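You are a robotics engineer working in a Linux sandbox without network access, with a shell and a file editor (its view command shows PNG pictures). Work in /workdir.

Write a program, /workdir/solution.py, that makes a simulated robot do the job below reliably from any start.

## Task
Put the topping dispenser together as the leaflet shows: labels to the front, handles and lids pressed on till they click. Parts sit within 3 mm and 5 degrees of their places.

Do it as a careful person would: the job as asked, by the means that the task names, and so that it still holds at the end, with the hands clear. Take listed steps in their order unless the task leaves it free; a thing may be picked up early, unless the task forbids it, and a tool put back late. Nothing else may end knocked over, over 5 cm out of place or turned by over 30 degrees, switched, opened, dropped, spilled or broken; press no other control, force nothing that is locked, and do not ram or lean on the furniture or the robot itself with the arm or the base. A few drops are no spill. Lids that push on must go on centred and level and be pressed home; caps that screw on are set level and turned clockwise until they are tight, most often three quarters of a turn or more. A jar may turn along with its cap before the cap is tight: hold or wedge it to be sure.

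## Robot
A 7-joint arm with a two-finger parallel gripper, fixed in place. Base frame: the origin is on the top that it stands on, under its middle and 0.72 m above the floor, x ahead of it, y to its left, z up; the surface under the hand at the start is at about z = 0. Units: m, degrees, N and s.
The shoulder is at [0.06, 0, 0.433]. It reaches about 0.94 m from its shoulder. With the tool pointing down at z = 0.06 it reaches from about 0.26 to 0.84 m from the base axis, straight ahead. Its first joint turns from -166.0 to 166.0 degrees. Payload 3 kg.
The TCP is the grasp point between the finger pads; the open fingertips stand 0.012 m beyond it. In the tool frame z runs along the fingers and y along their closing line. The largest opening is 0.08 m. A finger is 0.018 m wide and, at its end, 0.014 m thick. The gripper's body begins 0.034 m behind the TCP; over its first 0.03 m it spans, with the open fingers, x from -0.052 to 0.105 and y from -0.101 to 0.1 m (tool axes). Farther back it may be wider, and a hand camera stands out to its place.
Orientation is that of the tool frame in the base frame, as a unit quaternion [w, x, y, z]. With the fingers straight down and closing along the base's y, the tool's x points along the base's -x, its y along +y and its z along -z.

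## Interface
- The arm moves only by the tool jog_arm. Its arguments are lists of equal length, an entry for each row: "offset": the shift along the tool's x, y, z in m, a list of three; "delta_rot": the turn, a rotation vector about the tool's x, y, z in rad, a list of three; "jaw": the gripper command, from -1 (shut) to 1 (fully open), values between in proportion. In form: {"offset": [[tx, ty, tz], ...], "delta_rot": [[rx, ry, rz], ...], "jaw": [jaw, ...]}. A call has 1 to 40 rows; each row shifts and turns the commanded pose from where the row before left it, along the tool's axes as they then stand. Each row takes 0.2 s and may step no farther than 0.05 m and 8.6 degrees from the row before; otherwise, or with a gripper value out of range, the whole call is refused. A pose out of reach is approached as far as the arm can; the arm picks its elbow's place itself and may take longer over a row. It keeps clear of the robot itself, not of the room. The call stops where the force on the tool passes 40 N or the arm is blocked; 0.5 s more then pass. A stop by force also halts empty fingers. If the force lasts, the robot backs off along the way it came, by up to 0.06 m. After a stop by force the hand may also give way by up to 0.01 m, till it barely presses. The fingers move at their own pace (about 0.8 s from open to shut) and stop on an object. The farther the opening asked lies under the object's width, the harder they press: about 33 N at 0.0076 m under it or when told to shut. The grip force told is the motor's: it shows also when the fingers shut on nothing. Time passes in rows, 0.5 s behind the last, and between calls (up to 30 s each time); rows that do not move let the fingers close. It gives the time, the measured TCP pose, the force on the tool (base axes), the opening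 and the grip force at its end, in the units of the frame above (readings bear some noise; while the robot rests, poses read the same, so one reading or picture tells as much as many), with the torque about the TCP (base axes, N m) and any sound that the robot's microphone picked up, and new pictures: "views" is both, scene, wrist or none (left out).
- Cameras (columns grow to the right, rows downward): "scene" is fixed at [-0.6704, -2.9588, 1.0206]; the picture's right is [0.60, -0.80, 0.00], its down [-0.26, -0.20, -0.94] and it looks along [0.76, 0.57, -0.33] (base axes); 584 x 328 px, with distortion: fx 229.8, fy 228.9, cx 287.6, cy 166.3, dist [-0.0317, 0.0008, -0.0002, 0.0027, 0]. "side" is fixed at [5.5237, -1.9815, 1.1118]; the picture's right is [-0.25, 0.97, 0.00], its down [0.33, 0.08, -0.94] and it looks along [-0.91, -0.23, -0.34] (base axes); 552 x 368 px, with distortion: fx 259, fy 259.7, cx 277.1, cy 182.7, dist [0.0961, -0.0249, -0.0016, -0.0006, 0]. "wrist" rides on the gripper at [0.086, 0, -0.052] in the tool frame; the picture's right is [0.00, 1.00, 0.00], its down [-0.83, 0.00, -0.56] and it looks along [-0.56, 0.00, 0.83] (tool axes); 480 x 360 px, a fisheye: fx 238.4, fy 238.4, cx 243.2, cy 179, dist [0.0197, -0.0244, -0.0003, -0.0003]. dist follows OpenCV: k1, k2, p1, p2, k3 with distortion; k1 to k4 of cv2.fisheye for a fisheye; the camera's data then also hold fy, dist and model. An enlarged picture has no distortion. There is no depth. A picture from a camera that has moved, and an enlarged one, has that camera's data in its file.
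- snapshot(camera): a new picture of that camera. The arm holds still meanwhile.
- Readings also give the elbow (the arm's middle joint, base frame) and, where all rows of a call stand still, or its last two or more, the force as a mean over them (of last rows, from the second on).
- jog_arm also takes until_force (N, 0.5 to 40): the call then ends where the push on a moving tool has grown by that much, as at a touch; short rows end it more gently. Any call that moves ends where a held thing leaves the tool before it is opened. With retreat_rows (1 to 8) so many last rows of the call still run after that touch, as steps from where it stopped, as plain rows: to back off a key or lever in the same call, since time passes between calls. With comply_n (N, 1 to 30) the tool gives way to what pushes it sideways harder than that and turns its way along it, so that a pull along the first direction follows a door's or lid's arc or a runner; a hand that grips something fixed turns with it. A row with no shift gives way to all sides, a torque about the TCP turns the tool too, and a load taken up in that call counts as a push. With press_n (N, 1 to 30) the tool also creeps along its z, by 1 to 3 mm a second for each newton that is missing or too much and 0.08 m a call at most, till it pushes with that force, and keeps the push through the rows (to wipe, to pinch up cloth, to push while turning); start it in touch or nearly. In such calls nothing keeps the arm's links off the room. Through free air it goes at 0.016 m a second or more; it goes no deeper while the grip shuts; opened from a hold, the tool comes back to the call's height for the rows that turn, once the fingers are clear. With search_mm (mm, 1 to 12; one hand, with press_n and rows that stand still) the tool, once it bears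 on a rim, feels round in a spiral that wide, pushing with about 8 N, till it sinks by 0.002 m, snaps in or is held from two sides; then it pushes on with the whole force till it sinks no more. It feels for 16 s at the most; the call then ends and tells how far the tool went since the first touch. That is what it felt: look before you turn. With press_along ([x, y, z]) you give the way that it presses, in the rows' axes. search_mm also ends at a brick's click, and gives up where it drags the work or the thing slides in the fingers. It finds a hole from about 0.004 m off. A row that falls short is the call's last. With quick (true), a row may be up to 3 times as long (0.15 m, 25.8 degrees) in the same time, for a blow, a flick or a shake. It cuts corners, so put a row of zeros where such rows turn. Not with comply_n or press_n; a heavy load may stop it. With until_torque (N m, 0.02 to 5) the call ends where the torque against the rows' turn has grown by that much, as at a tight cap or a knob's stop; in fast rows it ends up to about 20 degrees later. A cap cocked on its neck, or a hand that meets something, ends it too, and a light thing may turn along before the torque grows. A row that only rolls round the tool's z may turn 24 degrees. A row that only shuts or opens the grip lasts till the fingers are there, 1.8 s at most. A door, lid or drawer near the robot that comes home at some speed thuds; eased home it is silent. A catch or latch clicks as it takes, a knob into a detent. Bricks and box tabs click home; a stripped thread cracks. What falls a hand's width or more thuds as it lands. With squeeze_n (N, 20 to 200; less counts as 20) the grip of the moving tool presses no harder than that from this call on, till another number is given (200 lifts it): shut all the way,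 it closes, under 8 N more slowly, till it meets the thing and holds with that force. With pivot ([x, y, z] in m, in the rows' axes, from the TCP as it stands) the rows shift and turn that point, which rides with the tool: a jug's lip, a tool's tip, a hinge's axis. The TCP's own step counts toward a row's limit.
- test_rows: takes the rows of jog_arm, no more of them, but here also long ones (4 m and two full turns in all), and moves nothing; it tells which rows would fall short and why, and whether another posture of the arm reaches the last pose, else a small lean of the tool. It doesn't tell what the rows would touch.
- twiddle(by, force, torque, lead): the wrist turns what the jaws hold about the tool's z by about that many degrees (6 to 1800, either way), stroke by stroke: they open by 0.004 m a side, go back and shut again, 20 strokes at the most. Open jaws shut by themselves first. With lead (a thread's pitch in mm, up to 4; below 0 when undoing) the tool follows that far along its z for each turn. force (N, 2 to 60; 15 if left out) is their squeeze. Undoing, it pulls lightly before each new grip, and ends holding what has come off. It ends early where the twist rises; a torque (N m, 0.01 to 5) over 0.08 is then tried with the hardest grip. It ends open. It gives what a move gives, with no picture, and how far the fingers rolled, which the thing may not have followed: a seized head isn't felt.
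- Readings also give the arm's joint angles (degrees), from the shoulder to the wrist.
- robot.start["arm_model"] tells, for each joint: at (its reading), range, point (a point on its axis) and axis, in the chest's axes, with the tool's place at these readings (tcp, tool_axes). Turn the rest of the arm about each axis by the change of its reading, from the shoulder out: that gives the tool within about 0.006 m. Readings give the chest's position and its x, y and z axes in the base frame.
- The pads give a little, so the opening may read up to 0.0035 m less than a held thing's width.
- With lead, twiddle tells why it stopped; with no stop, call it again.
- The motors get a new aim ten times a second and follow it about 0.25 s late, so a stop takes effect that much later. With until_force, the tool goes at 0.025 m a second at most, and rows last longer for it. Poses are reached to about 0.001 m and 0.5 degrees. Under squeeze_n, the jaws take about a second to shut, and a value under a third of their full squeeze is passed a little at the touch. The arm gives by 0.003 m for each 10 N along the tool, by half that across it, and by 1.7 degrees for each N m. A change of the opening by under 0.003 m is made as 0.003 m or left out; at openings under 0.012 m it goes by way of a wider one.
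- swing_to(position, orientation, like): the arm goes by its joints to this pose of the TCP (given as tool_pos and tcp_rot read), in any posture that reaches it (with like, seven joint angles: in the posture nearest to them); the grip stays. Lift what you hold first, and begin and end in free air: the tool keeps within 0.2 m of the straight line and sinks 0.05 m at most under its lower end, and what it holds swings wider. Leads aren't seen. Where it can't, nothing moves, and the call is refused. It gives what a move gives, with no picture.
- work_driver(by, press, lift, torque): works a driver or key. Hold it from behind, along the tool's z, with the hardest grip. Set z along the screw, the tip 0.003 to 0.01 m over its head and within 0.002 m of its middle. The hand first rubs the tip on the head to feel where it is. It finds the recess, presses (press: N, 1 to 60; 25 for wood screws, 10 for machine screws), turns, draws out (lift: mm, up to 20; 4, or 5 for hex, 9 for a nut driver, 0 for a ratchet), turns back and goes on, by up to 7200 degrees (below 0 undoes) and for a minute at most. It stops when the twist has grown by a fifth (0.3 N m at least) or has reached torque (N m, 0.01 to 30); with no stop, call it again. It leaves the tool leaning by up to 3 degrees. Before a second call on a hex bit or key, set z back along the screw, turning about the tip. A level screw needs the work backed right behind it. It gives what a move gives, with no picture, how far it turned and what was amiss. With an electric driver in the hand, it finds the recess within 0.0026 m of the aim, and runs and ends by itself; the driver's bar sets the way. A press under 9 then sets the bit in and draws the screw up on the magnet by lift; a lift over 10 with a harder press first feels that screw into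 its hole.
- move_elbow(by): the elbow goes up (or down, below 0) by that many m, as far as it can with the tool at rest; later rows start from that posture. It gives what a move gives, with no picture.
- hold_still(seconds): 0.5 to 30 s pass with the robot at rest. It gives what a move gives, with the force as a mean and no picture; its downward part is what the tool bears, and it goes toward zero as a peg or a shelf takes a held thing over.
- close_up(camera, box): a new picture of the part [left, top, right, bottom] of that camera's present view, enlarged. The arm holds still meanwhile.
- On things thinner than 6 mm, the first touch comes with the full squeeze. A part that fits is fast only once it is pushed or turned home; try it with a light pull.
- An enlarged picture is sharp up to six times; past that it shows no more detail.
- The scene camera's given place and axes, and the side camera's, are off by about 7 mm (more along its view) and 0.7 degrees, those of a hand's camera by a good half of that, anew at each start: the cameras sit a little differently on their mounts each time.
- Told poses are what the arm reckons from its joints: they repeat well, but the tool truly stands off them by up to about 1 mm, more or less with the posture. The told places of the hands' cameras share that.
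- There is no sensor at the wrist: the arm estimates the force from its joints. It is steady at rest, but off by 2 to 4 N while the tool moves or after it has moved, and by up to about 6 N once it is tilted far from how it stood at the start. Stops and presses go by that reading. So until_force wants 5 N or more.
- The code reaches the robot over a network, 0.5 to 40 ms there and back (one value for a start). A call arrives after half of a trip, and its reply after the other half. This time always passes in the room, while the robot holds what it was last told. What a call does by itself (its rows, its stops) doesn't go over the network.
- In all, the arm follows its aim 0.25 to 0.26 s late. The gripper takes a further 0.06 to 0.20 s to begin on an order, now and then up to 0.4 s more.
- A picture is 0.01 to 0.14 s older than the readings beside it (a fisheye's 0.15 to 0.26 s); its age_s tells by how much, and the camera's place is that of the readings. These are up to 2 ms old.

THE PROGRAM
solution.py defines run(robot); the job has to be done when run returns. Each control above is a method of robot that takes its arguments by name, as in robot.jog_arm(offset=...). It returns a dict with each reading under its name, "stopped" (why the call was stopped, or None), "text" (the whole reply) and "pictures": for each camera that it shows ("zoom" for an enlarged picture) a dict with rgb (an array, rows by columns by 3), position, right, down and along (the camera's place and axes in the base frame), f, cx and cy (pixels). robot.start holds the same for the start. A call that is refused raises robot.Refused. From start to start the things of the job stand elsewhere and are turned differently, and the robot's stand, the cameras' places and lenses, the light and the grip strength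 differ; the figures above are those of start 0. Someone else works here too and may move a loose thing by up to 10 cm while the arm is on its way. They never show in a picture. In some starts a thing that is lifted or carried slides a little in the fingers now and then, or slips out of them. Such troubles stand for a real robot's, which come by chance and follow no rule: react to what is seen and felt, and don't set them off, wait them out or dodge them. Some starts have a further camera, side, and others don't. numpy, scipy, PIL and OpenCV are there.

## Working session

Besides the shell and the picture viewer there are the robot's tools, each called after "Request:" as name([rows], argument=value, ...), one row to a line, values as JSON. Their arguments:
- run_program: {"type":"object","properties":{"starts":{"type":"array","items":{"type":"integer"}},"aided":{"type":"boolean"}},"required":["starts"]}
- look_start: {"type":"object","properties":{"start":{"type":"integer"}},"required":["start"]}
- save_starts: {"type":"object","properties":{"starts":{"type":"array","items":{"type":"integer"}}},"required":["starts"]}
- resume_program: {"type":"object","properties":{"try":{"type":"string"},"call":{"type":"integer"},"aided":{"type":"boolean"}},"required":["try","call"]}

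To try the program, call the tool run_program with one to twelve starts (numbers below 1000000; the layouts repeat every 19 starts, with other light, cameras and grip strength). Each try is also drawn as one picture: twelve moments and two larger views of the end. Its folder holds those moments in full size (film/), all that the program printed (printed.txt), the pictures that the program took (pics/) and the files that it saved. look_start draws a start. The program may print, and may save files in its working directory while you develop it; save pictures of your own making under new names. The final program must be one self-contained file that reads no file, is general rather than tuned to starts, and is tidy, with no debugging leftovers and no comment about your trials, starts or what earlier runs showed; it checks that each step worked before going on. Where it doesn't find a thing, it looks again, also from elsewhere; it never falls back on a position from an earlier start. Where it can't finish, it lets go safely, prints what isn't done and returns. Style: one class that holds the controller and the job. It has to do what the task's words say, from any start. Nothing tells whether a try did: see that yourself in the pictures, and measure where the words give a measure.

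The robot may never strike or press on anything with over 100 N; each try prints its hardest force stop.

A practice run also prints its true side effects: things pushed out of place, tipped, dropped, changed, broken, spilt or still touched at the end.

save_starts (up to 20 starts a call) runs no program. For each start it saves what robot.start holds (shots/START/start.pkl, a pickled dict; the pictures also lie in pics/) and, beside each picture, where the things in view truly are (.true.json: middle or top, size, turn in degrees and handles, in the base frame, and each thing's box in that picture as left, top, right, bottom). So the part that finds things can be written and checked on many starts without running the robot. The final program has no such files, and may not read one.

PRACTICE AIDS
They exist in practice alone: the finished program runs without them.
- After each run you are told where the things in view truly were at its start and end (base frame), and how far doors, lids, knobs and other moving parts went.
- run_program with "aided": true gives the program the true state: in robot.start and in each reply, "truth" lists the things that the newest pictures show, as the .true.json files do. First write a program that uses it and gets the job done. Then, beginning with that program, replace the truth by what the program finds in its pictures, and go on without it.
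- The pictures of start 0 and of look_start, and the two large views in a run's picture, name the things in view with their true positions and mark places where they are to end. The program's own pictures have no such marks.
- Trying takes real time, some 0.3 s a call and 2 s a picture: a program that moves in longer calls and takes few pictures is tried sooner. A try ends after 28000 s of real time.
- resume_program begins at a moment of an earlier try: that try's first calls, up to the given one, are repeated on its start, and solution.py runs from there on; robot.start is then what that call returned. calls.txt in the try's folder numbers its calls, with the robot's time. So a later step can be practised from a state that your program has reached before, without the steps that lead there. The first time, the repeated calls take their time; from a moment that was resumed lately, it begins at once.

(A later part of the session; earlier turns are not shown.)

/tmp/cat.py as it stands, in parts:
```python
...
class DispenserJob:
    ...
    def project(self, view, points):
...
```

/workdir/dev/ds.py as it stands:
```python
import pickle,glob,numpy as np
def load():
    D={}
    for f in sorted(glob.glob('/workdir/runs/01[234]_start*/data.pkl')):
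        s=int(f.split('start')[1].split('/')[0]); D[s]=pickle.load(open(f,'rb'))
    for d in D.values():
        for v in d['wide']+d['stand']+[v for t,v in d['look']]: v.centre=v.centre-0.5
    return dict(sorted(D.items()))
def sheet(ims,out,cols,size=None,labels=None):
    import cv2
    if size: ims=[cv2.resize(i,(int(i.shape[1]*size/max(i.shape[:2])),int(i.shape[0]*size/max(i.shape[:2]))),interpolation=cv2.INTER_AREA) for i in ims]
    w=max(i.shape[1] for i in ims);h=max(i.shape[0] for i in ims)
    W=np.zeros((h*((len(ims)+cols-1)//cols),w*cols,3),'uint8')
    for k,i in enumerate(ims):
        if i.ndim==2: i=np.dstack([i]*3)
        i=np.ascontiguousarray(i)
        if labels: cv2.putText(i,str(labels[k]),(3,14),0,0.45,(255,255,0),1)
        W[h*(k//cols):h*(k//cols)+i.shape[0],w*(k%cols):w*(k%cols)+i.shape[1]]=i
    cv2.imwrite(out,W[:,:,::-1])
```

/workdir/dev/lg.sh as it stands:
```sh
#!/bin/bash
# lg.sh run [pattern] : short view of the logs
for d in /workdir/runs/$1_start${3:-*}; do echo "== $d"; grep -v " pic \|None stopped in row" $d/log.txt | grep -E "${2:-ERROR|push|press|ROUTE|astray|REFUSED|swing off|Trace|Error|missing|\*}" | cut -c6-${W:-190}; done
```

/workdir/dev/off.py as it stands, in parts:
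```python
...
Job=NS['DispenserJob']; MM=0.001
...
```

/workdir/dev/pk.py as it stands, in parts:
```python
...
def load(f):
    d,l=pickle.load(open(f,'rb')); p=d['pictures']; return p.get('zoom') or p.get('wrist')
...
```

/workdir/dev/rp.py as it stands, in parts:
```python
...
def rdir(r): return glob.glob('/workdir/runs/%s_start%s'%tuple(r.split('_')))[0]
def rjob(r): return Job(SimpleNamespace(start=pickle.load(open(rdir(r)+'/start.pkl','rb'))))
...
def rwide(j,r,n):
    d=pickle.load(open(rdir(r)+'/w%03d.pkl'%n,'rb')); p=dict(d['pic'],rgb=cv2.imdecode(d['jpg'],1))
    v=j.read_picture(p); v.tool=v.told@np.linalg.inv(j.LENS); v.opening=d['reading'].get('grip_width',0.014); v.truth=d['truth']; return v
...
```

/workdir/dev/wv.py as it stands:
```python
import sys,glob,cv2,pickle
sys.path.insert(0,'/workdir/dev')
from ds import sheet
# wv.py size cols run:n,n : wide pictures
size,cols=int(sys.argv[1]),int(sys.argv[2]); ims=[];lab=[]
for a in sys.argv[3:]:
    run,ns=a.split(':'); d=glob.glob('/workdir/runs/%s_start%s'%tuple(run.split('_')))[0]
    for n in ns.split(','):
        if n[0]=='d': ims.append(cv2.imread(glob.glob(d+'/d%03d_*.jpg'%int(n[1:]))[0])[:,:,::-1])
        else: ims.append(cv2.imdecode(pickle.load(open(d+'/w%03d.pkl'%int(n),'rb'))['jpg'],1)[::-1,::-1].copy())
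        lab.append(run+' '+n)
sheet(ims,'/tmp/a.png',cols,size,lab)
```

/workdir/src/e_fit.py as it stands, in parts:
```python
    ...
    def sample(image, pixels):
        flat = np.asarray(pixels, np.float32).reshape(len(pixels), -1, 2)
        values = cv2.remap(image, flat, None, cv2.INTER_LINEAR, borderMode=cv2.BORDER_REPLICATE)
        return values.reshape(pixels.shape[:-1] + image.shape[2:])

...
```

Request:
run_program(starts=[19,20,21,22,23,24,25,27], aided=true)

```text
start 19: the program ran to its end; ended at 1558 s after 852 calls; force stops 0; side effects: none; picture: runs/032_start19/film.png
truly, at the start (base frame, m): dispenser stand middle [0.334, -0.171, 0.053], turned 163.0 degrees; chute middle [0.182, -0.323, 0.042], turned -76.0 degrees; paddle wheel middle [0.359, -0.392, 0.018], turned 141.0 degrees; green hopper middle [0.567, -0.022, 0.048], turned -47.0 degrees; chute middle [0.449, 0.022, 0.042], turned -31.0 degrees; paddle wheel middle [0.632, -0.099, 0.018], turned 178.0 degrees; orange hopper middle [0.123, -0.181, 0.048], turned -33.0 degrees; dispenser handle middle [0.503, -0.26, 0.01], turned 46.0 degrees; dispenser handle middle [0.538, -0.209, 0.01], turned -93.0 degrees; hopper lid middle [0.677, 0.063, 0.013], turned 9.0 degrees; leaflet middle [0.377, 0.24, 0.133], turned 45.0 degrees; apple juice pack middle [0.665, 0.247, 0.016], turned 129.0 degrees; breakfast box left inner wall middle [0.823, 0.191, 0.002], turned to 0.0 degrees (shut 90.0, open 0.0)
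truly, at the end (base frame, m): dispenser stand middle [0.334, -0.171, 0.053], turned 163.0 degrees; chute middle [0.381, -0.189, 0.119], turned -17.0 degrees; green hopper middle [0.381, -0.189, 0.199], turned 163.0 degrees; chute middle [0.285, -0.159, 0.119], turned -16.0 degrees; paddle wheel middle [0.383, -0.181, 0.13], turned 163.0 degrees; orange hopper middle [0.285, -0.16, 0.199], turned 164.0 degrees; dispenser handle middle [0.298, -0.117, 0.13], turned -16.0 degrees; hopper lid middle [0.285, -0.16, 0.252], turned 74.0 degrees; dispenser handle middle [0.394, -0.146, 0.13], turned -17.0 degrees; hopper lid middle [0.381, -0.189, 0.252], turned 73.0 degrees
truly, parts that move: breakfast box left inner wall turns from 90 (shut) to 0 (open) degrees: 0 at the start, 0 to 0 on the way, 0 at the end; breakfast box left wall top turns from 90 (shut) to 0 (open) degrees: 0 at the start, 0 to 0 on the way, 0 at the end; breakfast box left outer wall turns from 90 (shut) to 0 (open) degrees: -0 at the start, -0 to -0 on the way, -0 at the end; breakfast box left front ear turns from 90 (shut) to 0 (open) degrees: -0 at the start, -0 to -0 on the way, -0 at the end; breakfast box left back ear turns from 90 (shut) to 0 (open) degrees: 0 at the start, 0 to 0 on the way, 0 at the end; breakfast box front wall turns from 90 (shut) to 0 (open) degrees: 0 at the start, 0 to 0 on the way, 0 at the end; breakfast box lid turns from 90 (shut) to 0 (open) degrees: -0 at the start, -0 to -0 on the way, -0 at the end
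The dispenser is put together.

start 20: the program ran to its end; ended at 1683 s after 1000 calls; force stops 0; side effects: none; picture: runs/032_start20/film.png
truly, at the start (base frame, m): dispenser stand middle [0.273, -0.189, 0.053], turned 138.0 degrees; chute middle [0.376, -0.079, 0.042], turned -3.0 degrees; paddle wheel middle [0.305, -0.395, 0.018], turned 88.0 degrees; green hopper middle [0.519, -0.067, 0.048], turned 102.0 degrees; chute middle [0.444, -0.023, 0.042], turned 133.0 degrees; paddle wheel middle [0.564, -0.146, 0.018], turned 134.0 degrees; orange hopper middle [0.084, -0.263, 0.048], turned -92.0 degrees; dispenser handle middle [0.467, -0.161, 0.01], turned 125.0 degrees; hopper lid middle [0.212, -0.337, 0.013], turned 60.0 degrees; dispenser handle middle [0.468, -0.251, 0.01], turned 44.0 degrees; hopper lid middle [0.647, 0.069, 0.013], turned 37.0 degrees
truly, at the end (base frame, m): dispenser stand middle [0.273, -0.189, 0.053], turned 138.0 degrees; chute middle [0.233, -0.158, 0.119], turned -43.0 degrees; paddle wheel middle [0.237, -0.153, 0.13], turned 137.0 degrees; green hopper middle [0.308, -0.225, 0.199], turned 138.0 degrees; chute middle [0.308, -0.225, 0.119], turned 138.0 degrees; paddle wheel middle [0.313, -0.219, 0.13], turned 138.0 degrees; orange hopper middle [0.233, -0.158, 0.199], turned 137.0 degrees; dispenser handle middle [0.338, -0.192, 0.13], turned -42.0 degrees; hopper lid middle [0.468, -0.105, 0.013], turned -150.0 degrees; dispenser handle middle [0.262, -0.127, 0.13], turned -43.0 degrees; hopper lid middle [0.233, -0.158, 0.252], turned 47.0 degrees
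truly, parts that move: breakfast box left inner wall turns from 90 (shut) to 0 (open) degrees: 0 at the start, 0 to 0 on the way, 0 at the end; breakfast box left wall top turns from 90 (shut) to 0 (open) degrees: 0 at the start, 0 to 0 on the way, 0 at the end; breakfast box left outer wall turns from 90 (shut) to 0 (open) degrees: -0 at the start, -0 to -0 on the way, -0 at the end; breakfast box left front ear turns from 90 (shut) to 0 (open) degrees: -0 at the start, -0 to -0 on the way, -0 at the end; breakfast box left back ear turns from 90 (shut) to 0 (open) degrees: 0 at the start, 0 to 0 on the way, 0 at the end
Stopped: no lid could be brought into place
Not fitted: left lid

start 21: the program ran to its end; ended at 1095 s after 633 calls; force stops 0; side effects: none; picture: runs/032_start21/film.png
truly, at the start (base frame, m): dispenser stand middle [0.335, 0.246, 0.053], turned -64.0 degrees; chute middle [0.411, 0.069, 0.042], turned 57.0 degrees; paddle wheel middle [0.531, 0.049, 0.018], turned -180.0 degrees; green hopper middle [0.425, 0.497, 0.048], turned 90.0 degrees; chute middle [0.238, 0.442, 0.042], turned -54.0 degrees; paddle wheel middle [0.528, 0.404, 0.018], turned 170.0 degrees; orange hopper middle [0.275, 0.044, 0.048], turned -25.0 degrees; dispenser handle middle [0.504, 0.15, 0.01], turned 123.0 degrees; hopper lid middle [0.435, -0.029, 0.013], turned 148.0 degrees; dispenser handle middle [0.5, 0.237, 0.01], turned 36.0 degrees; hopper lid middle [0.504, 0.584, 0.013], turned 150.0 degrees; leaflet middle [0.044, 0.447, 0.133], turned 87.0 degrees; apple juice pack middle [0.295, 0.745, 0.016], turned 174.0 degrees
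truly, at the end (base frame, m): dispenser stand middle [0.335, 0.246, 0.053], turned -64.0 degrees; chute middle [0.315, 0.292, 0.119], turned 117.0 degrees; green hopper middle [0.315, 0.292, 0.199], turned -63.0 degrees; chute middle [0.359, 0.202, 0.119], turned -63.0 degrees; paddle wheel middle [0.309, 0.288, 0.13], turned -64.0 degrees; orange hopper middle [0.359, 0.202, 0.199], turned -64.0 degrees; dispenser handle middle [0.277, 0.272, 0.13], turned 116.0 degrees; hopper lid middle [0.315, 0.292, 0.252], turned -153.0 degrees; dispenser handle middle [0.321, 0.183, 0.13], turned 117.0 degrees; hopper lid middle [0.359, 0.202, 0.252], turned 26.0 degrees
truly, parts that move: breakfast box left inner wall turns from 90 (shut) to 0 (open) degrees: 0 at the start, 0 to 0 on the way, 0 at the end; breakfast box left wall top turns from 90 (shut) to 0 (open) degrees: 0 at the start, 0 to 0 on the way, 0 at the end; breakfast box left outer wall turns from 90 (shut) to 0 (open) degrees: -0 at the start, -0 to -0 on the way, -0 at the end; breakfast box left front ear turns from 90 (shut) to 0 (open) degrees: -0 at the start, -0 to -0 on the way, -0 at the end; breakfast box front wall turns from 90 (shut) to 0 (open) degrees: 0 at the start, 0 to 0 on the way, 0 at the end
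The dispenser is put together.

start 22: the program ran to its end; ended at 2458 s after 1200 calls; force stops 0; side effects: topper hopper0 on the floor; picture: runs/032_start22/film.png
truly, at the start (base frame, m): dispenser stand middle [0.376, 0.235, 0.053], turned 115.0 degrees; chute middle [0.4, 0.057, 0.042], turned 77.0 degrees; paddle wheel middle [0.532, 0.151, 0.018], turned 157.0 degrees; green hopper middle [0.303, 0.438, 0.048], turned -179.0 degrees; chute middle [0.426, 0.556, 0.042], turned -94.0 degrees; paddle wheel middle [0.414, 0.425, 0.018], turned -152.0 degrees; orange hopper middle [0.377, -0.032, 0.048], turned -163.0 degrees; dispenser handle middle [0.52, 0.254, 0.01], turned -21.0 degrees; hopper lid middle [0.529, -0.044, 0.013], turned 167.0 degrees; dispenser handle middle [0.515, 0.339, 0.01], turned -126.0 degrees; hopper lid middle [0.492, 0.664, 0.013], turned -31.0 degrees
truly, at the end (base frame, m): dispenser stand middle [0.376, 0.235, 0.053], turned 115.0 degrees; chute middle [0.352, 0.279, 0.119], turned -65.0 degrees; paddle wheel middle [0.4, 0.19, 0.13], turned 115.0 degrees; green hopper middle [0.707, -0.079, -0.692], turned 91.0 degrees; chute middle [0.394, 0.188, 0.119], turned -65.0 degrees; paddle wheel middle [0.359, 0.282, 0.13], turned 115.0 degrees; orange hopper middle [0.377, -0.032, 0.048], turned -163.0 degrees; dispenser handle middle [0.392, 0.298, 0.13], turned -65.0 degrees; hopper lid middle [0.529, -0.044, 0.013], turned 167.0 degrees; dispenser handle middle [0.432, 0.206, 0.13], turned 115.0 degrees; hopper lid middle [0.492, 0.664, 0.013], turned -31.0 degrees; leaflet middle [0.107, 0.475, 0.133], turned 88.0 degrees
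truly, parts that move: breakfast box left inner wall turns from 90 (shut) to 0 (open) degrees: 0 at the start, 0 to 0 on the way, 0 at the end; breakfast box left wall top turns from 90 (shut) to 0 (open) degrees: 0 at the start, 0 to 0 on the way, 0 at the end; breakfast box left outer wall turns from 90 (shut) to 0 (open) degrees: -0 at the start, -0 to -0 on the way, -0 at the end; breakfast box left front ear turns from 90 (shut) to 0 (open) degrees: -0 at the start, -0 to -0 on the way, -0 at the end; breakfast box left back ear turns from 90 (shut) to 0 (open) degrees: 0 at the start, 0 to 0 on the way, 0 at the end; breakfast box left lid wing turns from 90 (shut) to 0 (open) degrees: 0 at the start, 0 to 0 on the way, 0 at the end; breakfast box lid turns from 90 (shut) to 0 (open) degrees: -0 at the start, -0 to -0 on the way, -0 at the end
Stopped: no hopper is to be seen
Not fitted: left hopper, right hopper, left lid, right lid

start 23: the program ran to its end; ended at 2091 s after 976 calls; force stops 0; side effects: topper knob1 on the floor; picture: runs/032_start23/film.png
truly, at the start (base frame, m): dispenser stand middle [0.373, 0.285, 0.053], turned -99.0 degrees; chute middle [0.409, -0.041, 0.042], turned 93.0 degrees; paddle wheel middle [0.536, 0.029, 0.018], turned 144.0 degrees; green hopper middle [0.396, 0.496, 0.048], turned -40.0 degrees; chute middle [0.537, 0.195, 0.042], turned -174.0 degrees; paddle wheel middle [0.532, 0.429, 0.018], turned -174.0 degrees; orange hopper middle [0.436, 0.05, 0.048], turned 118.0 degrees; dispenser handle middle [0.427, 0.129, 0.01], turned 86.0 degrees; hopper lid middle [0.466, -0.118, 0.013], turned -10.0 degrees; dispenser handle middle [0.488, 0.272, 0.01], turned -158.0 degrees;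 hopper lid middle [0.487, 0.542, 0.013], turned 101.0 degrees
truly, at the end (base frame, m): dispenser stand middle [0.373, 0.285, 0.053], turned -99.0 degrees; chute middle [0.384, 0.333, 0.119], turned 81.0 degrees; paddle wheel middle [0.362, 0.235, 0.13], turned -99.0 degrees; green hopper middle [0.396, 0.496, 0.048], turned -40.0 degrees; chute middle [0.368, 0.235, 0.119], turned 81.0 degrees; paddle wheel middle [0.378, 0.335, 0.13], turned -99.0 degrees; orange hopper middle [0.391, -0.003, 0.048], turned 120.0 degrees; hopper lid middle [0.466, -0.118, 0.013], turned -10.0 degrees; dispenser handle middle [0.971, -0.136, -0.704], turned 116.0 degrees; hopper lid middle [0.487, 0.542, 0.013], turned 101.0 degrees
truly, parts that move: breakfast box left inner wall turns from 90 (shut) to 0 (open) degrees: 0 at the start, 0 to 0 on the way, 0 at the end; breakfast box left wall top turns from 90 (shut) to 0 (open) degrees: 0 at the start, 0 to 0 on the way, 0 at the end; breakfast box left outer wall turns from 90 (shut) to 0 (open) degrees: -0 at the start, -0 to -0 on the way, -0 at the end; breakfast box left front ear turns from 90 (shut) to 0 (open) degrees: -0 at the start, -0 to -0 on the way, -0 at the end; breakfast box left back ear turns from 90 (shut) to 0 (open) degrees: 0 at the start, 0 to 0 on the way, 0 at the end
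Stopped: no handle is to be seen
Not fitted: left handle, left hopper, right hopper, left lid, right lid

start 24: the program ran to its end; ended at 4592 s after 1908 calls; force stops 8, the hardest at 56 N; side effects: topper chute0 is still touched; picture: runs/032_start24/film.png
truly, at the start (base frame, m): dispenser stand middle [0.237, 0.355, 0.053], turned 105.0 degrees; chute middle [0.293, -0.023, 0.042], turned 29.0 degrees; paddle wheel middle [0.415, 0.097, 0.018], turned 176.0 degrees; green hopper middle [0.282, 0.566, 0.048], turned -11.0 degrees; chute middle [0.397, 0.644, 0.042], turned -77.0 degrees; paddle wheel middle [0.403, 0.404, 0.018], turned -160.0 degrees; orange hopper middle [0.329, 0.164, 0.048], turned -35.0 degrees; dispenser handle middle [0.439, 0.251, 0.01], turned -84.0 degrees; hopper lid middle [0.402, -0.047, 0.013], turned 133.0 degrees; dispenser handle middle [0.387, 0.29, 0.01], turned 104.0 degrees; hopper lid middle [0.409, 0.543, 0.013], turned 95.0 degrees; leaflet middle [-0.028, 0.485, 0.133], turned 99.0 degrees
truly, at the end (base frame, m): dispenser stand middle [0.237, 0.355, 0.053], turned 105.0 degrees; chute middle [0.11, 0.19, 0.142], turned 102.0 degrees; paddle wheel middle [0.425, 0.112, 0.018], turned 165.0 degrees; green hopper middle [0.356, 0.086, 0.028], turned -47.0 degrees; chute middle [0.247, 0.306, 0.119], turned -75.0 degrees; paddle wheel middle [0.403, 0.404, 0.018], turned -160.0 degrees; orange hopper middle [0.326, 0.167, 0.048], turned -40.0 degrees; dispenser handle middle [0.439, 0.251, 0.01], turned -84.0 degrees; hopper lid middle [0.402, -0.047, 0.013], turned 133.0 degrees; dispenser handle middle [0.387, 0.29, 0.01], turned 104.0 degrees; hopper lid middle [0.409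, 0.543, 0.013], turned 95.0 degrees
truly, parts that move: breakfast box left inner wall turns from 90 (shut) to 0 (open) degrees: 0 at the start, 0 to 0 on the way, 0 at the end; breakfast box left outer wall turns from 90 (shut) to 0 (open) degrees: -0 at the start, -0 to -0 on the way, -0 at the end; breakfast box left front ear turns from 90 (shut) to 0 (open) degrees: -0 at the start, -0 to -0 on the way, -0 at the end; breakfast box front wall turns from 90 (shut) to 0 (open) degrees: 0 at the start, 0 to 0 on the way, 0 at the end
Stopped: the arm was stopped
While withdrawing: the arm was stopped
While withdrawing: the arm was stopped
Not fitted: right chute, left wheel, right wheel, left handle, right handle, left hopper, right hopper, left lid, right lid

start 25: the program ran to its end; ended at 1059 s after 601 calls; force stops 0; side effects: none; picture: runs/032_start25/film.png
truly, at the start (base frame, m): dispenser stand middle [0.378, -0.001, 0.053], turned -133.0 degrees; chute middle [0.254, -0.282, 0.042], turned -74.0 degrees; paddle wheel middle [0.389, -0.301, 0.018], turned 99.0 degrees; green hopper middle [0.576, 0.063, 0.048], turned 48.0 degrees; chute middle [0.454, -0.114, 0.042], turned -105.0 degrees; paddle wheel middle [0.578, -0.044, 0.018], turned 153.0 degrees; orange hopper middle [0.225, -0.107, 0.048], turned -105.0 degrees; dispenser handle middle [0.475, -0.247, 0.01], turned 27.0 degrees; hopper lid middle [0.33, -0.378, 0.013], turned 31.0 degrees; dispenser handle middle [0.536, -0.184, 0.01], turned -114.0 degrees; hopper lid middle [0.793, 0.062, 0.013], turned 61.0 degrees
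truly, at the end (base frame, m): dispenser stand middle [0.378, -0.001, 0.053], turned -133.0 degrees; chute middle [0.347, -0.04, 0.119], turned 47.0 degrees; paddle wheel middle [0.259, -0.068, 0.018], turned -113.0 degrees; green hopper middle [0.576, 0.063, 0.048], turned 48.0 degrees; chute middle [0.415, 0.034, 0.119], turned 47.0 degrees; paddle wheel middle [0.341, -0.034, 0.13], turned -133.0 degrees; orange hopper middle [0.222, -0.109, 0.048], turned -106.0 degrees; dispenser handle middle [0.475, -0.247, 0.01], turned 27.0 degrees; hopper lid middle [0.33, -0.378, 0.013], turned 31.0 degrees; dispenser handle middle [0.564, -0.204, 0.01], turned -66.0 degrees; hopper lid middle [0.793, 0.062, 0.013], turned 61.0 degrees
truly, parts that move: breakfast box left inner wall turns from 90 (shut) to 0 (open) degrees: 0 at the start, 0 to 0 on the way, 0 at the end; breakfast box left wall top turns from 90 (shut) to 0 (open) degrees: 0 at the start, 0 to 0 on the way, 0 at the end; breakfast box left front ear turns from 90 (shut) to 0 (open) degrees: -0 at the start, -0 to -0 on the way, -0 at the end; breakfast box left outer wall turns from 90 (shut) to 0 (open) degrees: -0 at the start, -0 to -0 on the way, -0 at the end
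Stopped: there is no way to take a wheel and fit it
Not fitted: left wheel, left handle, right handle, left hopper, right hopper, left lid, right lid

start 27: the program ran to its end; ended at 2852 s after 1007 calls; force stops 0; side effects: none; picture: runs/032_start27/film.png
truly, at the start (base frame, m): dispenser stand middle [0.309, 0.514, 0.053], turned 2.0 degrees; chute middle [0.312, 0.179, 0.042], turned 109.0 degrees; paddle wheel middle [0.497, 0.053, 0.018], turned 176.0 degrees; green hopper middle [0.464, 0.577, 0.048], turned 1.0 degrees; chute middle [0.339, 0.365, 0.042], turned 125.0 degrees; paddle wheel middle [0.468, 0.364, 0.018], turned -146.0 degrees; orange hopper middle [0.37, 0.065, 0.048], turned 43.0 degrees; dispenser handle middle [0.42, 0.15, 0.01], turned 82.0 degrees; hopper lid middle [0.362, -0.037, 0.013], turned -33.0 degrees; dispenser handle middle [0.477, 0.167, 0.01], turned 60.0 degrees; hopper lid middle [0.491, 0.5, 0.013], turned 98.0 degrees; leaflet middle [0.061, 0.458, 0.133], turned 93.0 degrees
truly, at the end (base frame, m): dispenser stand middle [0.309, 0.514, 0.053], turned 2.0 degrees; chute middle [0.259, 0.516, 0.119], turned -178.0 degrees; paddle wheel middle [0.497, 0.053, 0.018], turned 176.0 degrees; green hopper middle [0.294, 0.296, 0.048], turned -180.0 degrees; chute middle [0.204, 0.437, 0.036], turned -105.0 degrees; paddle wheel middle [0.468, 0.364, 0.018], turned -146.0 degrees; orange hopper middle [0.37, 0.065, 0.048], turned 43.0 degrees; dispenser handle middle [0.42, 0.15, 0.01], turned 82.0 degrees; hopper lid middle [0.362, -0.037, 0.013], turned -33.0 degrees; dispenser handle middle [0.477, 0.167, 0.01], turned 60.0 degrees; hopper lid middle [0.491, 0.5, 0.013], turned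 98.0 degrees; leaflet middle [0.061, 0.458, 0.133], turned 93.0 degrees
truly, parts that move: breakfast box left inner wall turns from 90 (shut) to 0 (open) degrees: 0 at the start, 0 to 0 on the way, 0 at the end; breakfast box front wall turns from 90 (shut) to 0 (open) degrees: 0 at the start, 0 to 0 on the way, 0 at the end; breakfast box back wall turns from 90 (shut) to 0 (open) degrees: -0 at the start, -0 to -0 on the way, -0 at the end; breakfast box lid turns from 90 (shut) to 0 (open) degrees: -0 at the start, -0 to -0 on the way, -0 at the end; breakfast box tuck flap turns from 90 (shut) to 0 (open) degrees: -0 at the start, -0 to -0 on the way, -0 at the end; breakfast box left wall top turns from 90 (shut) to 0 (open) degrees: 0 at the start, 0 to 0 on the way, 0 at the end; breakfast box left back ear turns from 90 (shut) to 0 (open) degrees: 0 at the start, 0 to 0 on the way, 0 at the end; breakfast box left outer wall turns from 90 (shut) to 0 (open) degrees: -0 at the start, -0 to -0 on the way, -0 at the end
Stopped: there is no way to take a chute and fit it
Not fitted: right chute, left wheel, right wheel, left handle, right handle, left hopper, right hopper, left lid, right lid
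```

```bash
cd /workdir && for s in 20 22 23; do W=130 dev/lg.sh 032 "ERROR|DROPPED|SABOTAGE|HANGING|found tumbled|SHOVE|FELL" $s | grep -v "the arm was stopped\|not found tumbled" | head -24; done
```

```text
== /workdir/runs/032_start20
 251 SABOTAGE wheel [50.00 -5.00 201.00]
 256 DROPPED wheel [0.239 -0.152 0.236] T[0.8 0.4 106.40] y-0.2 t90
 260 FELL IN wheel
 396 SABOTAGE handle [-111.00 -165.00 48.00]
 400 DROPPED handle [0.465 -0.14 0.083] T[0.2 4.50 18.30] y70.8 t57
 558 DROPPED handle [0.491 -0.166 0.038] T[-3.50 8.70 7.90] y7.2 t180
 737 SABOTAGE hopper [51.00 2.00 159.00]
 740 ERROR hopper 1 the hopper slipped out of the fingers
 742 DROPPED hopper [0.233 -0.156 0.195] T[-0.5 1.70 43.20] y0.3 t0
 748 FELL IN hopper
 887 SABOTAGE lid [-27.00 79.00 267.00]
 892 DROPPED lid [0.238 -0.266 0.303] T[5.40 -107.60 64.00] y5.2 t0
== /workdir/runs/032_start22
 178 SABOTAGE chute [33.00 79.00 127.00]
 183 DROPPED chute [0.289 0.232 0.162] T[-105.30 42.90 84.50] y0.3 t0
 360 SABOTAGE hopper [-173.00 -51.00 57.00]
 364 DROPPED hopper [0.493 0.099 0.091] T[114.50 131.20 90.80] y-129.2 t0
 755 SABOTAGE wheel [50.00 -5.00 201.00]
 759 DROPPED wheel [0.358 0.282 0.236] T[1.20 2.30 67.20] y1.6 t56
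 802 found tumbled wheel 0.452 [0.356 0.28 0.169] T[-0.7 0.1 0] y-0.1 t56
1153 ERROR wheel 1 the fingers missed the wheel
1201 found tumbled wheel 0.47 [0.356 0.28 0.169] T[-0.9 0.1 0.2] y136.9 t56
1664 SABOTAGE handle [204.00 -161.00 30.00]
1667 ERROR handle 0 the handle slipped out of the fingers
1669 DROPPED handle [0.435 0.488 0.065] T[-1.00 -1.30 27.20] y-78.2 t72
2024 ERROR handle 0 the handle has moved
== /workdir/runs/032_start23
 173 SABOTAGE chute [275.00 -6.00 45.00]
 178 DROPPED chute [0.325 0.014 0.08] T[31.80 134.70 93.10] y58.5 t90
 398 SABOTAGE wheel [104.00 75.00 196.00]
 403 DROPPED wheel [0.432 0.171 0.231] T[-101.40 86.80 212.80] y44.8 t90
 621 SABOTAGE handle [176.00 99.00 137.00]
 626 DROPPED handle [0.444 0.097 0.172] T[17.00 -32.30 161.80] y-23.5 t0
1283 SABOTAGE hopper [287.00 59.00 24.00]
1288 DROPPED hopper [0.386 -0.006 0.059] T[-5.20 -3.20 58.10] y0.0 t0
1382 found tumbled handle 0.321 [0.173 0.401 0.052] T[-254.10 272.00 41.70] y6.3 t0
1493 PLAN handle 0 handle move SHOVE -282.70 [0.411 74.53 0.103 126.33 0 -45.00]
1504 ERROR handle 0 it isn't where it lay
```

```bash
cd /workdir && for s in 24 25 27; do W=130 dev/lg.sh 032 "ERROR|DROPPED|SABOTAGE|HANGING|found tumbled|SHOVE|FELL" $s | grep -v "not found tumbled" | head -32; done
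```

```text
== /workdir/runs/032_start24
 189 ERROR chute 1 the arm was stopped
 194 SABOTAGE chute [-100.00 134.00 167.00]
 197 ERROR chute 1 the arm was stopped
 199 DROPPED chute [0.134 0.223 0.202] T[33.80 27.00 100.60] y-3.1 t0
 533 found tumbled chute 0.318 [0.282 0.565 0.053] T[34.90 259.30 -66.00] y-26.2 t0
 604 ERROR chute 1 it isn't where it lay
1216 found tumbled chute 0.373 [0.32 0.017 0.067] T[209.80 -173.40 -75.40] y89.6 t0
1254 ERROR chute 1 the arm was stopped
1266 ERROR chute 1 the arm was stopped
1271 HANGING chute 0.0561 2
2109 ERROR chute 1 it isn't where it lay
2438 found tumbled chute 0.394 [0.3 0.009 0.052] T[190.30 -180.60 -89.60] y48.3 t0
2487 ERROR chute 1 it isn't where it lay
2577 found tumbled chute 0.421 [0.314 0.011 0.067] T[204.30 -178.90 -75.40] y55.1 t0
2607 ERROR chute 1 the arm was stopped
2619 ERROR chute 1 the arm was stopped
2624 HANGING chute 0.0561 2
3224 ERROR chute 1 it isn't where it lay
3706 found tumbled chute 0.384 [0.296 0.029 0.052] T[186.50 -161.20 -89.60] y47.8 t0
3755 ERROR chute 1 it isn't where it lay
3843 found tumbled chute 0.453 [0.308 0.023 0.053] T[198.00 -167.10 -88.90] y18.0 t0
3887 ERROR chute 1 it isn't where it lay
3969 found tumbled chute 0.448 [0.307 0.023 0.053] T[197.40 -167.30 -88.80] y18.3 t0
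4032 ERROR chute 1 it isn't where it lay
4123 found tumbled chute 0.432 [0.308 0.022 0.053] T[197.90 -167.60 -89.40] y18.2 t0
4172 ERROR chute 1 it isn't where it lay
4272 found tumbled chute 0.438 [0.3 0.035 0.067] T[190.00 -155.30 -74.60] y-41.1 t0
4286 ERROR chute 1 it isn't where it lay
4378 found tumbled chute 0.453 [0.307 0.023 0.053] T[197.40 -167.50 -88.90] y17.9 t0
4433 ERROR chute 1 it isn't where it lay
4529 found tumbled chute 0.427 [0.316 0.01 0.067] T[205.60 -180.50 -75.20] y46.2 t0
== /workdir/runs/032_start25
 128 SABOTAGE chute [49.00 3.00 127.00]
 131 ERROR chute 1 the arm was stopped
 133 DROPPED chute [0.346 -0.04 0.163] T[-0.8 0.1 86.20] y0.5 t0
 137 FELL IN chute
 154 ERROR chute 0 the arm was stopped
 156 DROPPED chute [0.466 -0.099 0.051] T[-53.90 54.60 64.50] y50.0 t90
 343 SABOTAGE wheel [127.00 37.00 194.00]
 346 ERROR wheel 1 the arm was stopped
 348 DROPPED wheel [0.319 -0.12 0.229] T[59.90 -51.50 211.20] y-55.1 t90
 472 ERROR wheel 0 there is no way to take a wheel and fit it
 497 ERROR wheel 0 there is no way to take a wheel and fit it
 523 ERROR wheel 0 there is no way to take a wheel and fit it
 548 ERROR wheel 0 there is no way to take a wheel and fit it
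 573 ERROR wheel 0 there is no way to take a wheel and fit it
 598 ERROR wheel 0 there is no way to take a wheel and fit it
 624 ERROR wheel 0 there is no way to take a wheel and fit it
 649 ERROR wheel 0 there is no way to take a wheel and fit it
 674 ERROR wheel 0 there is no way to take a wheel and fit it
 699 ERROR wheel 0 there is no way to take a wheel and fit it
 725 ERROR wheel 0 there is no way to take a wheel and fit it
 750 ERROR wheel 0 there is no way to take a wheel and fit it
 775 ERROR wheel 0 there is no way to take a wheel and fit it
 800 ERROR wheel 0 there is no way to take a wheel and fit it
 825 ERROR wheel 0 there is no way to take a wheel and fit it
 850 ERROR wheel 0 there is no way to take a wheel and fit it
 875 ERROR wheel 0 there is no way to take a wheel and fit it
 900 ERROR wheel 0 there is no way to take a wheel and fit it
 926 ERROR wheel 0 there is no way to take a wheel and fit it
 950 ERROR wheel 0 there is no way to take a wheel and fit it
 976 ERROR wheel 0 there is no way to take a wheel and fit it
1001 ERROR wheel 0 there is no way to take a wheel and fit it
== /workdir/runs/032_start27
 167 SABOTAGE chute [-49.00 -28.00 126.00]
 170 ERROR chute 0 the arm was stopped
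 172 DROPPED chute [0.259 0.484 0.162] T[55.50 46.70 167.80] y-81.9 t90
 252 found tumbled chute 0.511 [0.204 0.437 0.036] T[0.3 -0.5 -0.1] y-0.5 t90
 313 ERROR chute 1 there is no way to take a chute and fit it
 450 ERROR chute 1 it isn't where it lay
 537 found tumbled chute 0.59 [0.204 0.437 0.036] T[0.4 -0.5 -0.4] y-0.4 t90
 537 ERROR chute 1 there is no way to take a chute and fit it
 649 found tumbled chute 0.58 [0.204 0.437 0.035] T[0.1 -0.5 -0.6] y-0.5 t90
 649 ERROR chute 1 there is no way to take a chute and fit it
 759 found tumbled chute 0.563 [0.204 0.437 0.036] T[0.1 -0.5 0] y-0.4 t90
 759 ERROR chute 1 there is no way to take a chute and fit it
 884 found tumbled chute 0.584 [0.204 0.437 0.036] T[0.2 -0.5 -0] y-0.4 t90
 884 ERROR chute 1 there is no way to take a chute and fit it
 980 found tumbled chute 0.566 [0.204 0.437 0.036] T[0.3 -0.4 -0.1] y-0.4 t90
 980 ERROR chute 1 there is no way to take a chute and fit it
1102 found tumbled chute 0.576 [0.204 0.437 0.036] T[0.1 -0.3 -0.1] y-0.4 t90
1102 ERROR chute 1 there is no way to take a chute and fit it
1223 found tumbled chute 0.514 [0.204 0.437 0.036] T[0.1 -0.4 -0.2] y-0.4 t90
1223 ERROR chute 1 there is no way to take a chute and fit it
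1306 found tumbled chute 0.564 [0.204 0.437 0.036] T[0.2 -0.5 -0.2] y-0.5 t90
1306 ERROR chute 1 there is no way to take a chute and fit it
1390 found tumbled chute 0.561 [0.204 0.437 0.036] T[0 -0.5 -0.4] y-0.5 t90
1390 ERROR chute 1 there is no way to take a chute and fit it
1511 found tumbled chute 0.579 [0.204 0.436 0.036] T[0.3 -0.6 0] y-0.4 t90
1511 ERROR chute 1 there is no way to take a chute and fit it
1663 found tumbled chute 0.467 [0.204 0.437 0.035] T[0.2 -0.3 -0.5] y-0.3 t90
1663 ERROR chute 1 there is no way to take a chute and fit it
1785 found tumbled chute 0.573 [0.204 0.436 0.036] T[0.1 -0.6 -0.1] y-0.5 t90
1785 ERROR chute 1 there is no way to take a chute and fit it
1950 found tumbled chute 0.451 [0.204 0.437 0.036] T[0.4 -0.3 -0.2] y-0.4 t90
```

```bash
cd /workdir && grep -v "pic " runs/032_start20/log.txt | awk '$2>892 && $2<1130' | grep "PLAN\|found\|ERROR\|study" | cut -c6-150 | head -20; echo; awk '$2>175 && $2<200' runs/032_start24/log.txt | cut -c6-220; for s in 20 25 27; do grep "  pic [0-9]" runs/032_start$s/log.txt | awk '{printf "%s:%s ",$2,$4}' | tr ' ' '\n' | awk -F: -v s=$s '(s==20&&$1>900&&$1<1050)||(s==25&&$1>348&&$1<480)||(s==27&&$1>200&&$1<320)' | tr '\n' ' '; echo; done
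```

```text
 923 study lid 0.582 1.00
 931 study lid 0.742 1.00
 931 found lid black 0.909 [0.217 -0.364 0.013] T[0.4 1.30 -1.70] y-0.1 t145
 931 PLAN lid 0 lid move -20 60.17 [0.422 -14.24 0.019 14.24 0 16.00]
 991 PLAN lid 0 lid move 0 1829.59 [0.421 -14.29 0.017 134.29 0 0]
1025 PLAN lid 0 lid move 0 1829.47 [0.421 -14.29 0.017 134.29 0 0]
1060 PLAN lid 0 lid move 0 1829.54 [0.421 -14.29 0.017 134.29 0 0]
1092 PLAN lid 0 lid move 0 1829.60 [0.421 -14.29 0.017 134.29 0 0]
1125 PLAN lid 0 lid move 0 1829.64 [0.421 -14.29 0.017 134.29 0 0]

 176 look chute 0.847 [-0.3 -0.1 0.9 0 0 -0] T[-1.40 -0.4 0.8] y0.1 t0
 176    pic 17
 176 slots 0.847 0.593
 178 width 0.0561 [0 0.37 -1.36]
 179 creep (55 [9.00 9.00 9.00 9.00 11.00 12.00 12.00 16.00 17.00 17.00 19.00 19.00 19.00 19.00])
 184 hop True True [8.00 12.00 22.00 173.00 -20.00 22.00 -22.00] [34.00 10.00 7.00 172.00 -5.00 23.00 -32.00]
 189   * None stopped in row 12: the held thing left the tool; the commanded pose is now the measured on [7.50 2.60 -0.1]
 189 ERROR chute 1 the arm was stopped
 191 hop True True [46.00 -7.00 24.00 171.00 4.00 37.00 -38.00] [67.00 -11.00 0 171.00 -1.00 41.00 -35.00]
 194 SABOTAGE chute [-100.00 134.00 167.00]
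 197 ERROR chute 1 the arm was stopped
 199 DROPPED chute [0.134 0.223 0.202] T[33.80 27.00 100.60] y-3.1 t0
923:72 931:73 947:74 959:75 981:76 1001:77 1007:78 1014:79 1032:80 1039:81 1045:82 
370:28 379:29 388:30 403:31 422:32 426:33 446:34 454:35 472:36 
219:16 227:17 233:18 252:19 252:20 252:21 270:22 276:23 292:24 298:25 313:26 
```

View /workdir/runs/032_start24/film.png

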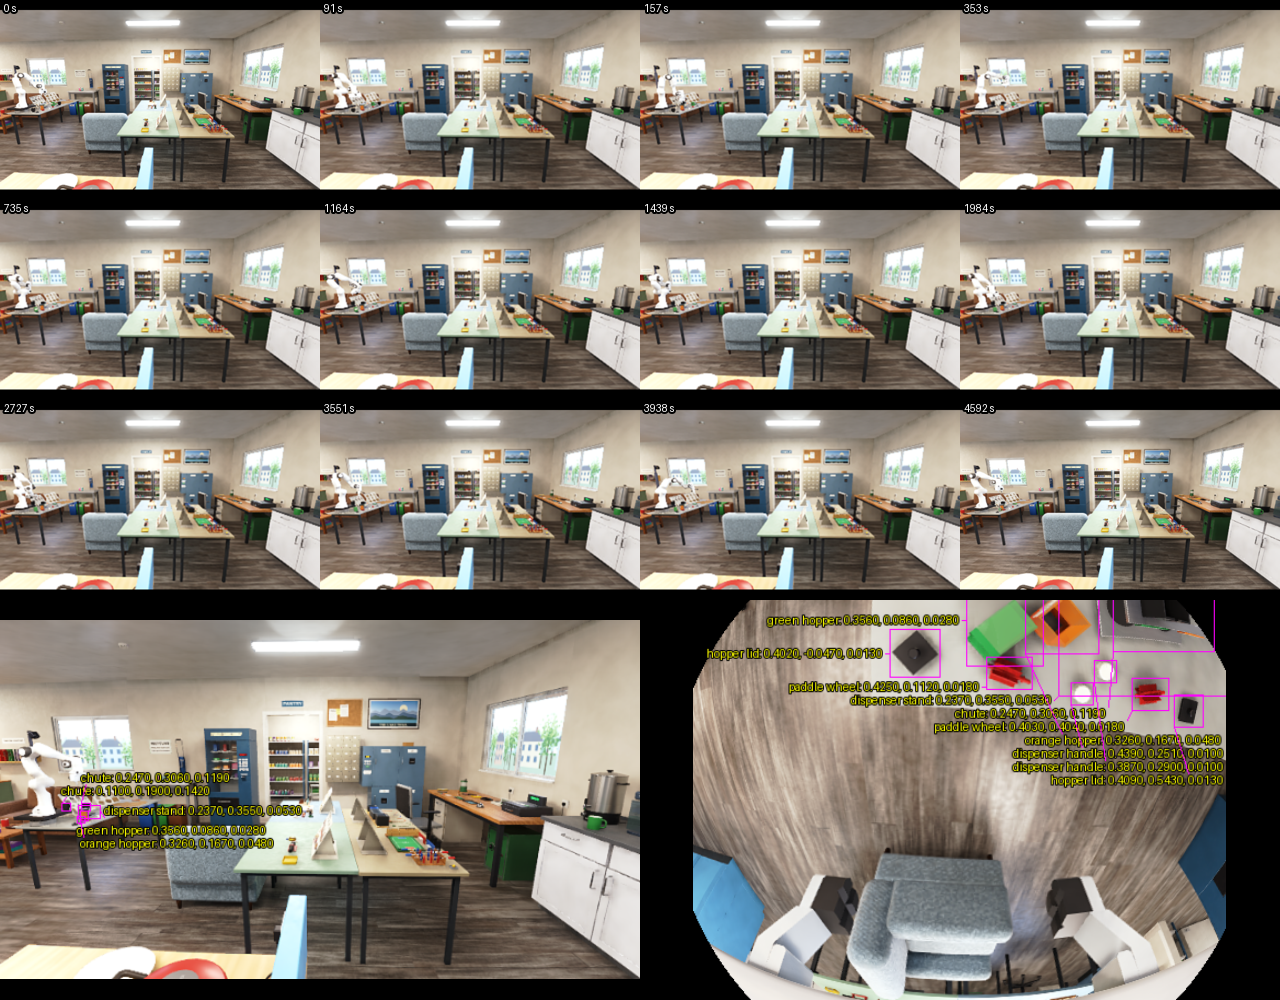

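```bash
cd /workdir && awk '$0 ~ /./' runs/032_start24/calls.txt | awk 'NR>=80 && NR<=118' | cut -c1-150; grep "PLAN" runs/032_start24/log.txt | head -3
```

```text
80 142.0 s jog_arm
81 143.3 s jog_arm
82 144.6 s jog_arm
83 145.9 s jog_arm
84 145.9 s close_up
85 148.6 s jog_arm
86 149.9 s jog_arm
87 151.2 s jog_arm
88 152.5 s jog_arm
89 156.5 s jog_arm
90 158.0 s jog_arm
91 159.9 s jog_arm
92 160.8 s jog_arm
93 160.8 s close_up
94 162.8 s jog_arm
95 165.8 s swing_to
96 167.4 s swing_to
97 168.3 s jog_arm
98 168.3 s close_up
99 173.0 s jog_arm
100 174.3 s jog_arm
101 175.6 s jog_arm
102 175.6 s close_up
103 177.7 s jog_arm
104 179.4 s jog_arm
105 182.7 s jog_arm
106 184.4 s jog_arm
107 185.9 s swing_to
108 189.2 s jog_arm
109 190.8 s jog_arm
110 192.2 s swing_to
111 193.9 s jog_arm
112 197.0 s jog_arm
113 198.7 s jog_arm
114 200.2 s jog_arm
115 201.9 s jog_arm
116 202.8 s jog_arm
117 205.3 s swing_to
118 206.2 s jog_arm
 197  104 PLAN chute 0 chute fit 0 0.516 [0.357 58.53 0.147 136.49 0 -0]
 271  161 PLAN chute 1 chute fit 30 15.70 [0.433 68.08 0.147 36.86 0 30.00]
 952  533 PLAN chute 1 chute move 10 94.66 [0.249 5.37 0.071 54.63 -0 8.00]
```

```bash
cd /workdir && grep "pic wide" runs/032_start24/log.txt | sed -n 7,22p | awk '{printf "%s ",$NF}'; python3 dev/wv.py 400 3 032_24:7,8,9,10,11,12
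```

```text
7 8 9 10 11 12 13 14 15 16 17 18 19 20 21 22 
```

View /tmp/a.png

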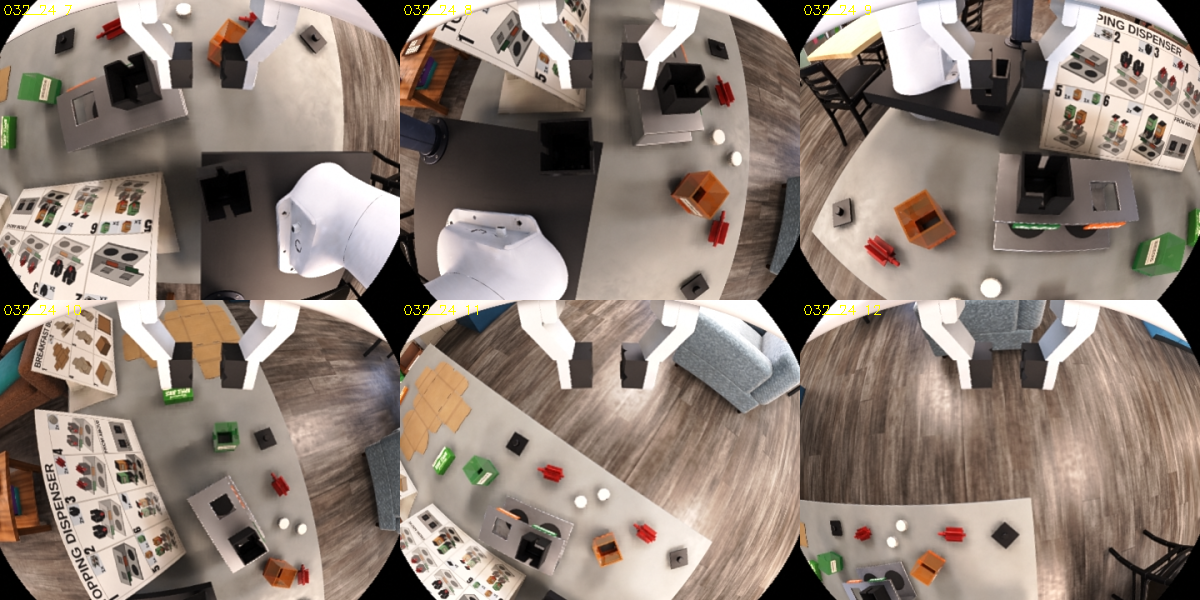

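```bash
cd /workdir && cat > dev/t58.py <<'EOF'
from rp import *
import pickle
seen={}
for f in sorted(glob.glob('/workdir/runs/03[12]_*/start.pkl')+glob.glob('/workdir/runs/029_*/start.pkl')):
    s=pickle.load(open(f,'rb')); j=Job(SimpleNamespace(start=s)); print(f.split('/')[-2][4:],j.shoulder.round(3),end='; ')
j=rjob('032_24'); ims=[]
for n,z in ((7,0.1),(8,0.1),(9,0.1)):
    v=rwide(j,'032_24',n); xs=np.arange(-0.35,0.3,0.0015); ys=np.arange(0.35,-0.35,-0.0015)
    P=np.dstack([*np.meshgrid(xs,ys),np.full((len(ys),len(xs)),z)])
    im=(255*(j.sample(v.rgb,j.project(v,P))/255.)**0.55).astype('uint8').copy()
    for x in np.arange(-0.3,0.3,0.1):
        for y in np.arange(-0.3,0.31,0.1): cv2.circle(im,(int((x+0.35)/0.0015),int((0.35-y)/0.0015)),2,(255,0,0) if abs(x)+abs(y)>0.01 else (0,255,0),-1)
    ims.append(im)
cv2.imwrite('/tmp/a.png',np.hstack(ims)[:,:,::-1])
EOF
python3 dev/t58.py
```

```text
start0 [ 0.06 -0.    0.43]; start1 [0.06 0.   0.43]; start18 [ 0.06 -0.    0.43]; start2 [0.06 0.   0.43]; start3 [ 0.06 -0.    0.43]; start5 [0.06 0.   0.43]; start6 [ 0.06 -0.    0.43]; start9 [0.06 0.   0.43]; start26 [0.06 0.   0.43]; start29 [ 0.06 -0.    0.43]; start30 [ 0.06 -0.    0.43]; start31 [0.06 0.   0.43]; start33 [0.06 0.   0.43]; start37 [0.06 0.   0.43]; start19 [0.06 0.   0.43]; start20 [ 0.06 -0.    0.43]; start21 [0.06 0.   0.43]; start22 [0.06 0.   0.43]; start23 [ 0.06 -0.    0.43]; start24 [ 0.06 -0.    0.43]; start25 [0.06 0.   0.43]; start27 [0.06 0.   0.43]; 
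```

View /tmp/a.png

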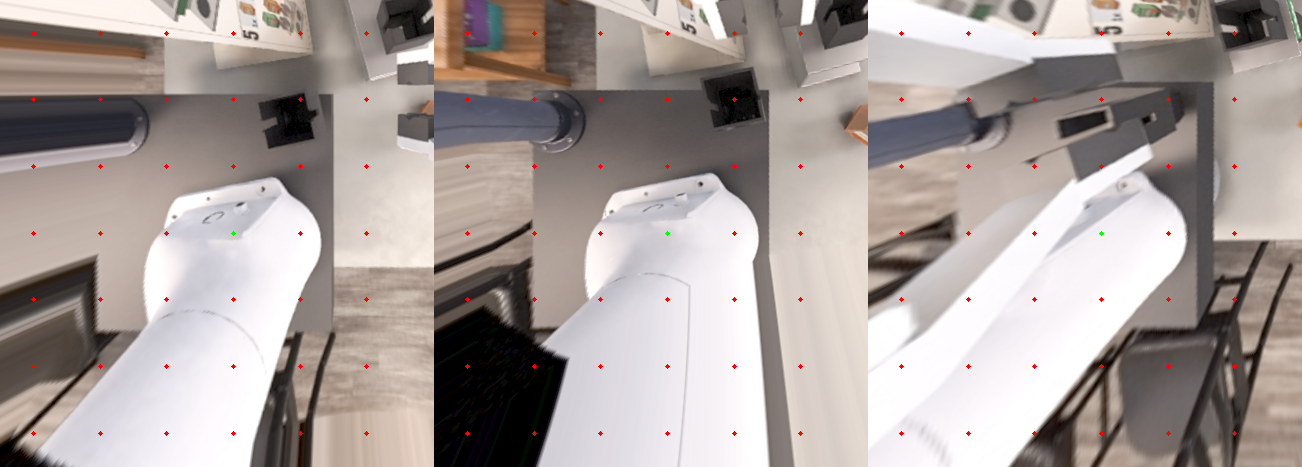

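```bash
cd /workdir && cat > dev/t58.py <<'EOF'
from rp import *
import pickle
ims=[]
xs=np.arange(-0.3,0.3,0.002); ys=np.arange(0.3,-0.3,-0.002); P=np.dstack([*np.meshgrid(xs,ys),np.full((len(ys),len(xs)),0.1)])
C=np.array([[0.15,0.21,0.1],[0.15,-0.145,0.1],[0.15,0.03,0.1],[0,0.21,0.1],[0,-0.145,0.1]])
for r in ('031_26','031_31','031_33','031_37','032_19','032_20','032_22','032_23','032_25','032_27','031_30','032_21'):
    j=rjob(r); best=None
    for f in sorted(glob.glob(rdir(r)+'/w*.pkl'))[:60]:
        v=rwide(j,r,int(f[-7:-4])); px=j.project(v,C); sc=np.linalg.norm(px-v.centre,axis=1).mean()
        if best is None or sc<best[0]: best=(sc,v)
    v=best[1]
    im=(255*(j.sample(v.rgb,j.project(v,P))/255.)**0.55).astype('uint8').copy()
    for x,y in ((-0.2,0.21),(0.15,0.21),(0.15,-0.145),(-0.2,-0.145)): cv2.circle(im,(int((x+0.3)/0.002),int((0.3-y)/0.002)),3,(255,0,0),-1)
    ims.append(im[:300,:300])
cv2.imwrite('/tmp/a.png',np.vstack([np.hstack(ims[i:i+4]) for i in (0,4,8)])[:,:,::-1])
EOF
python3 dev/t58.py
```

```text
(no output)
```

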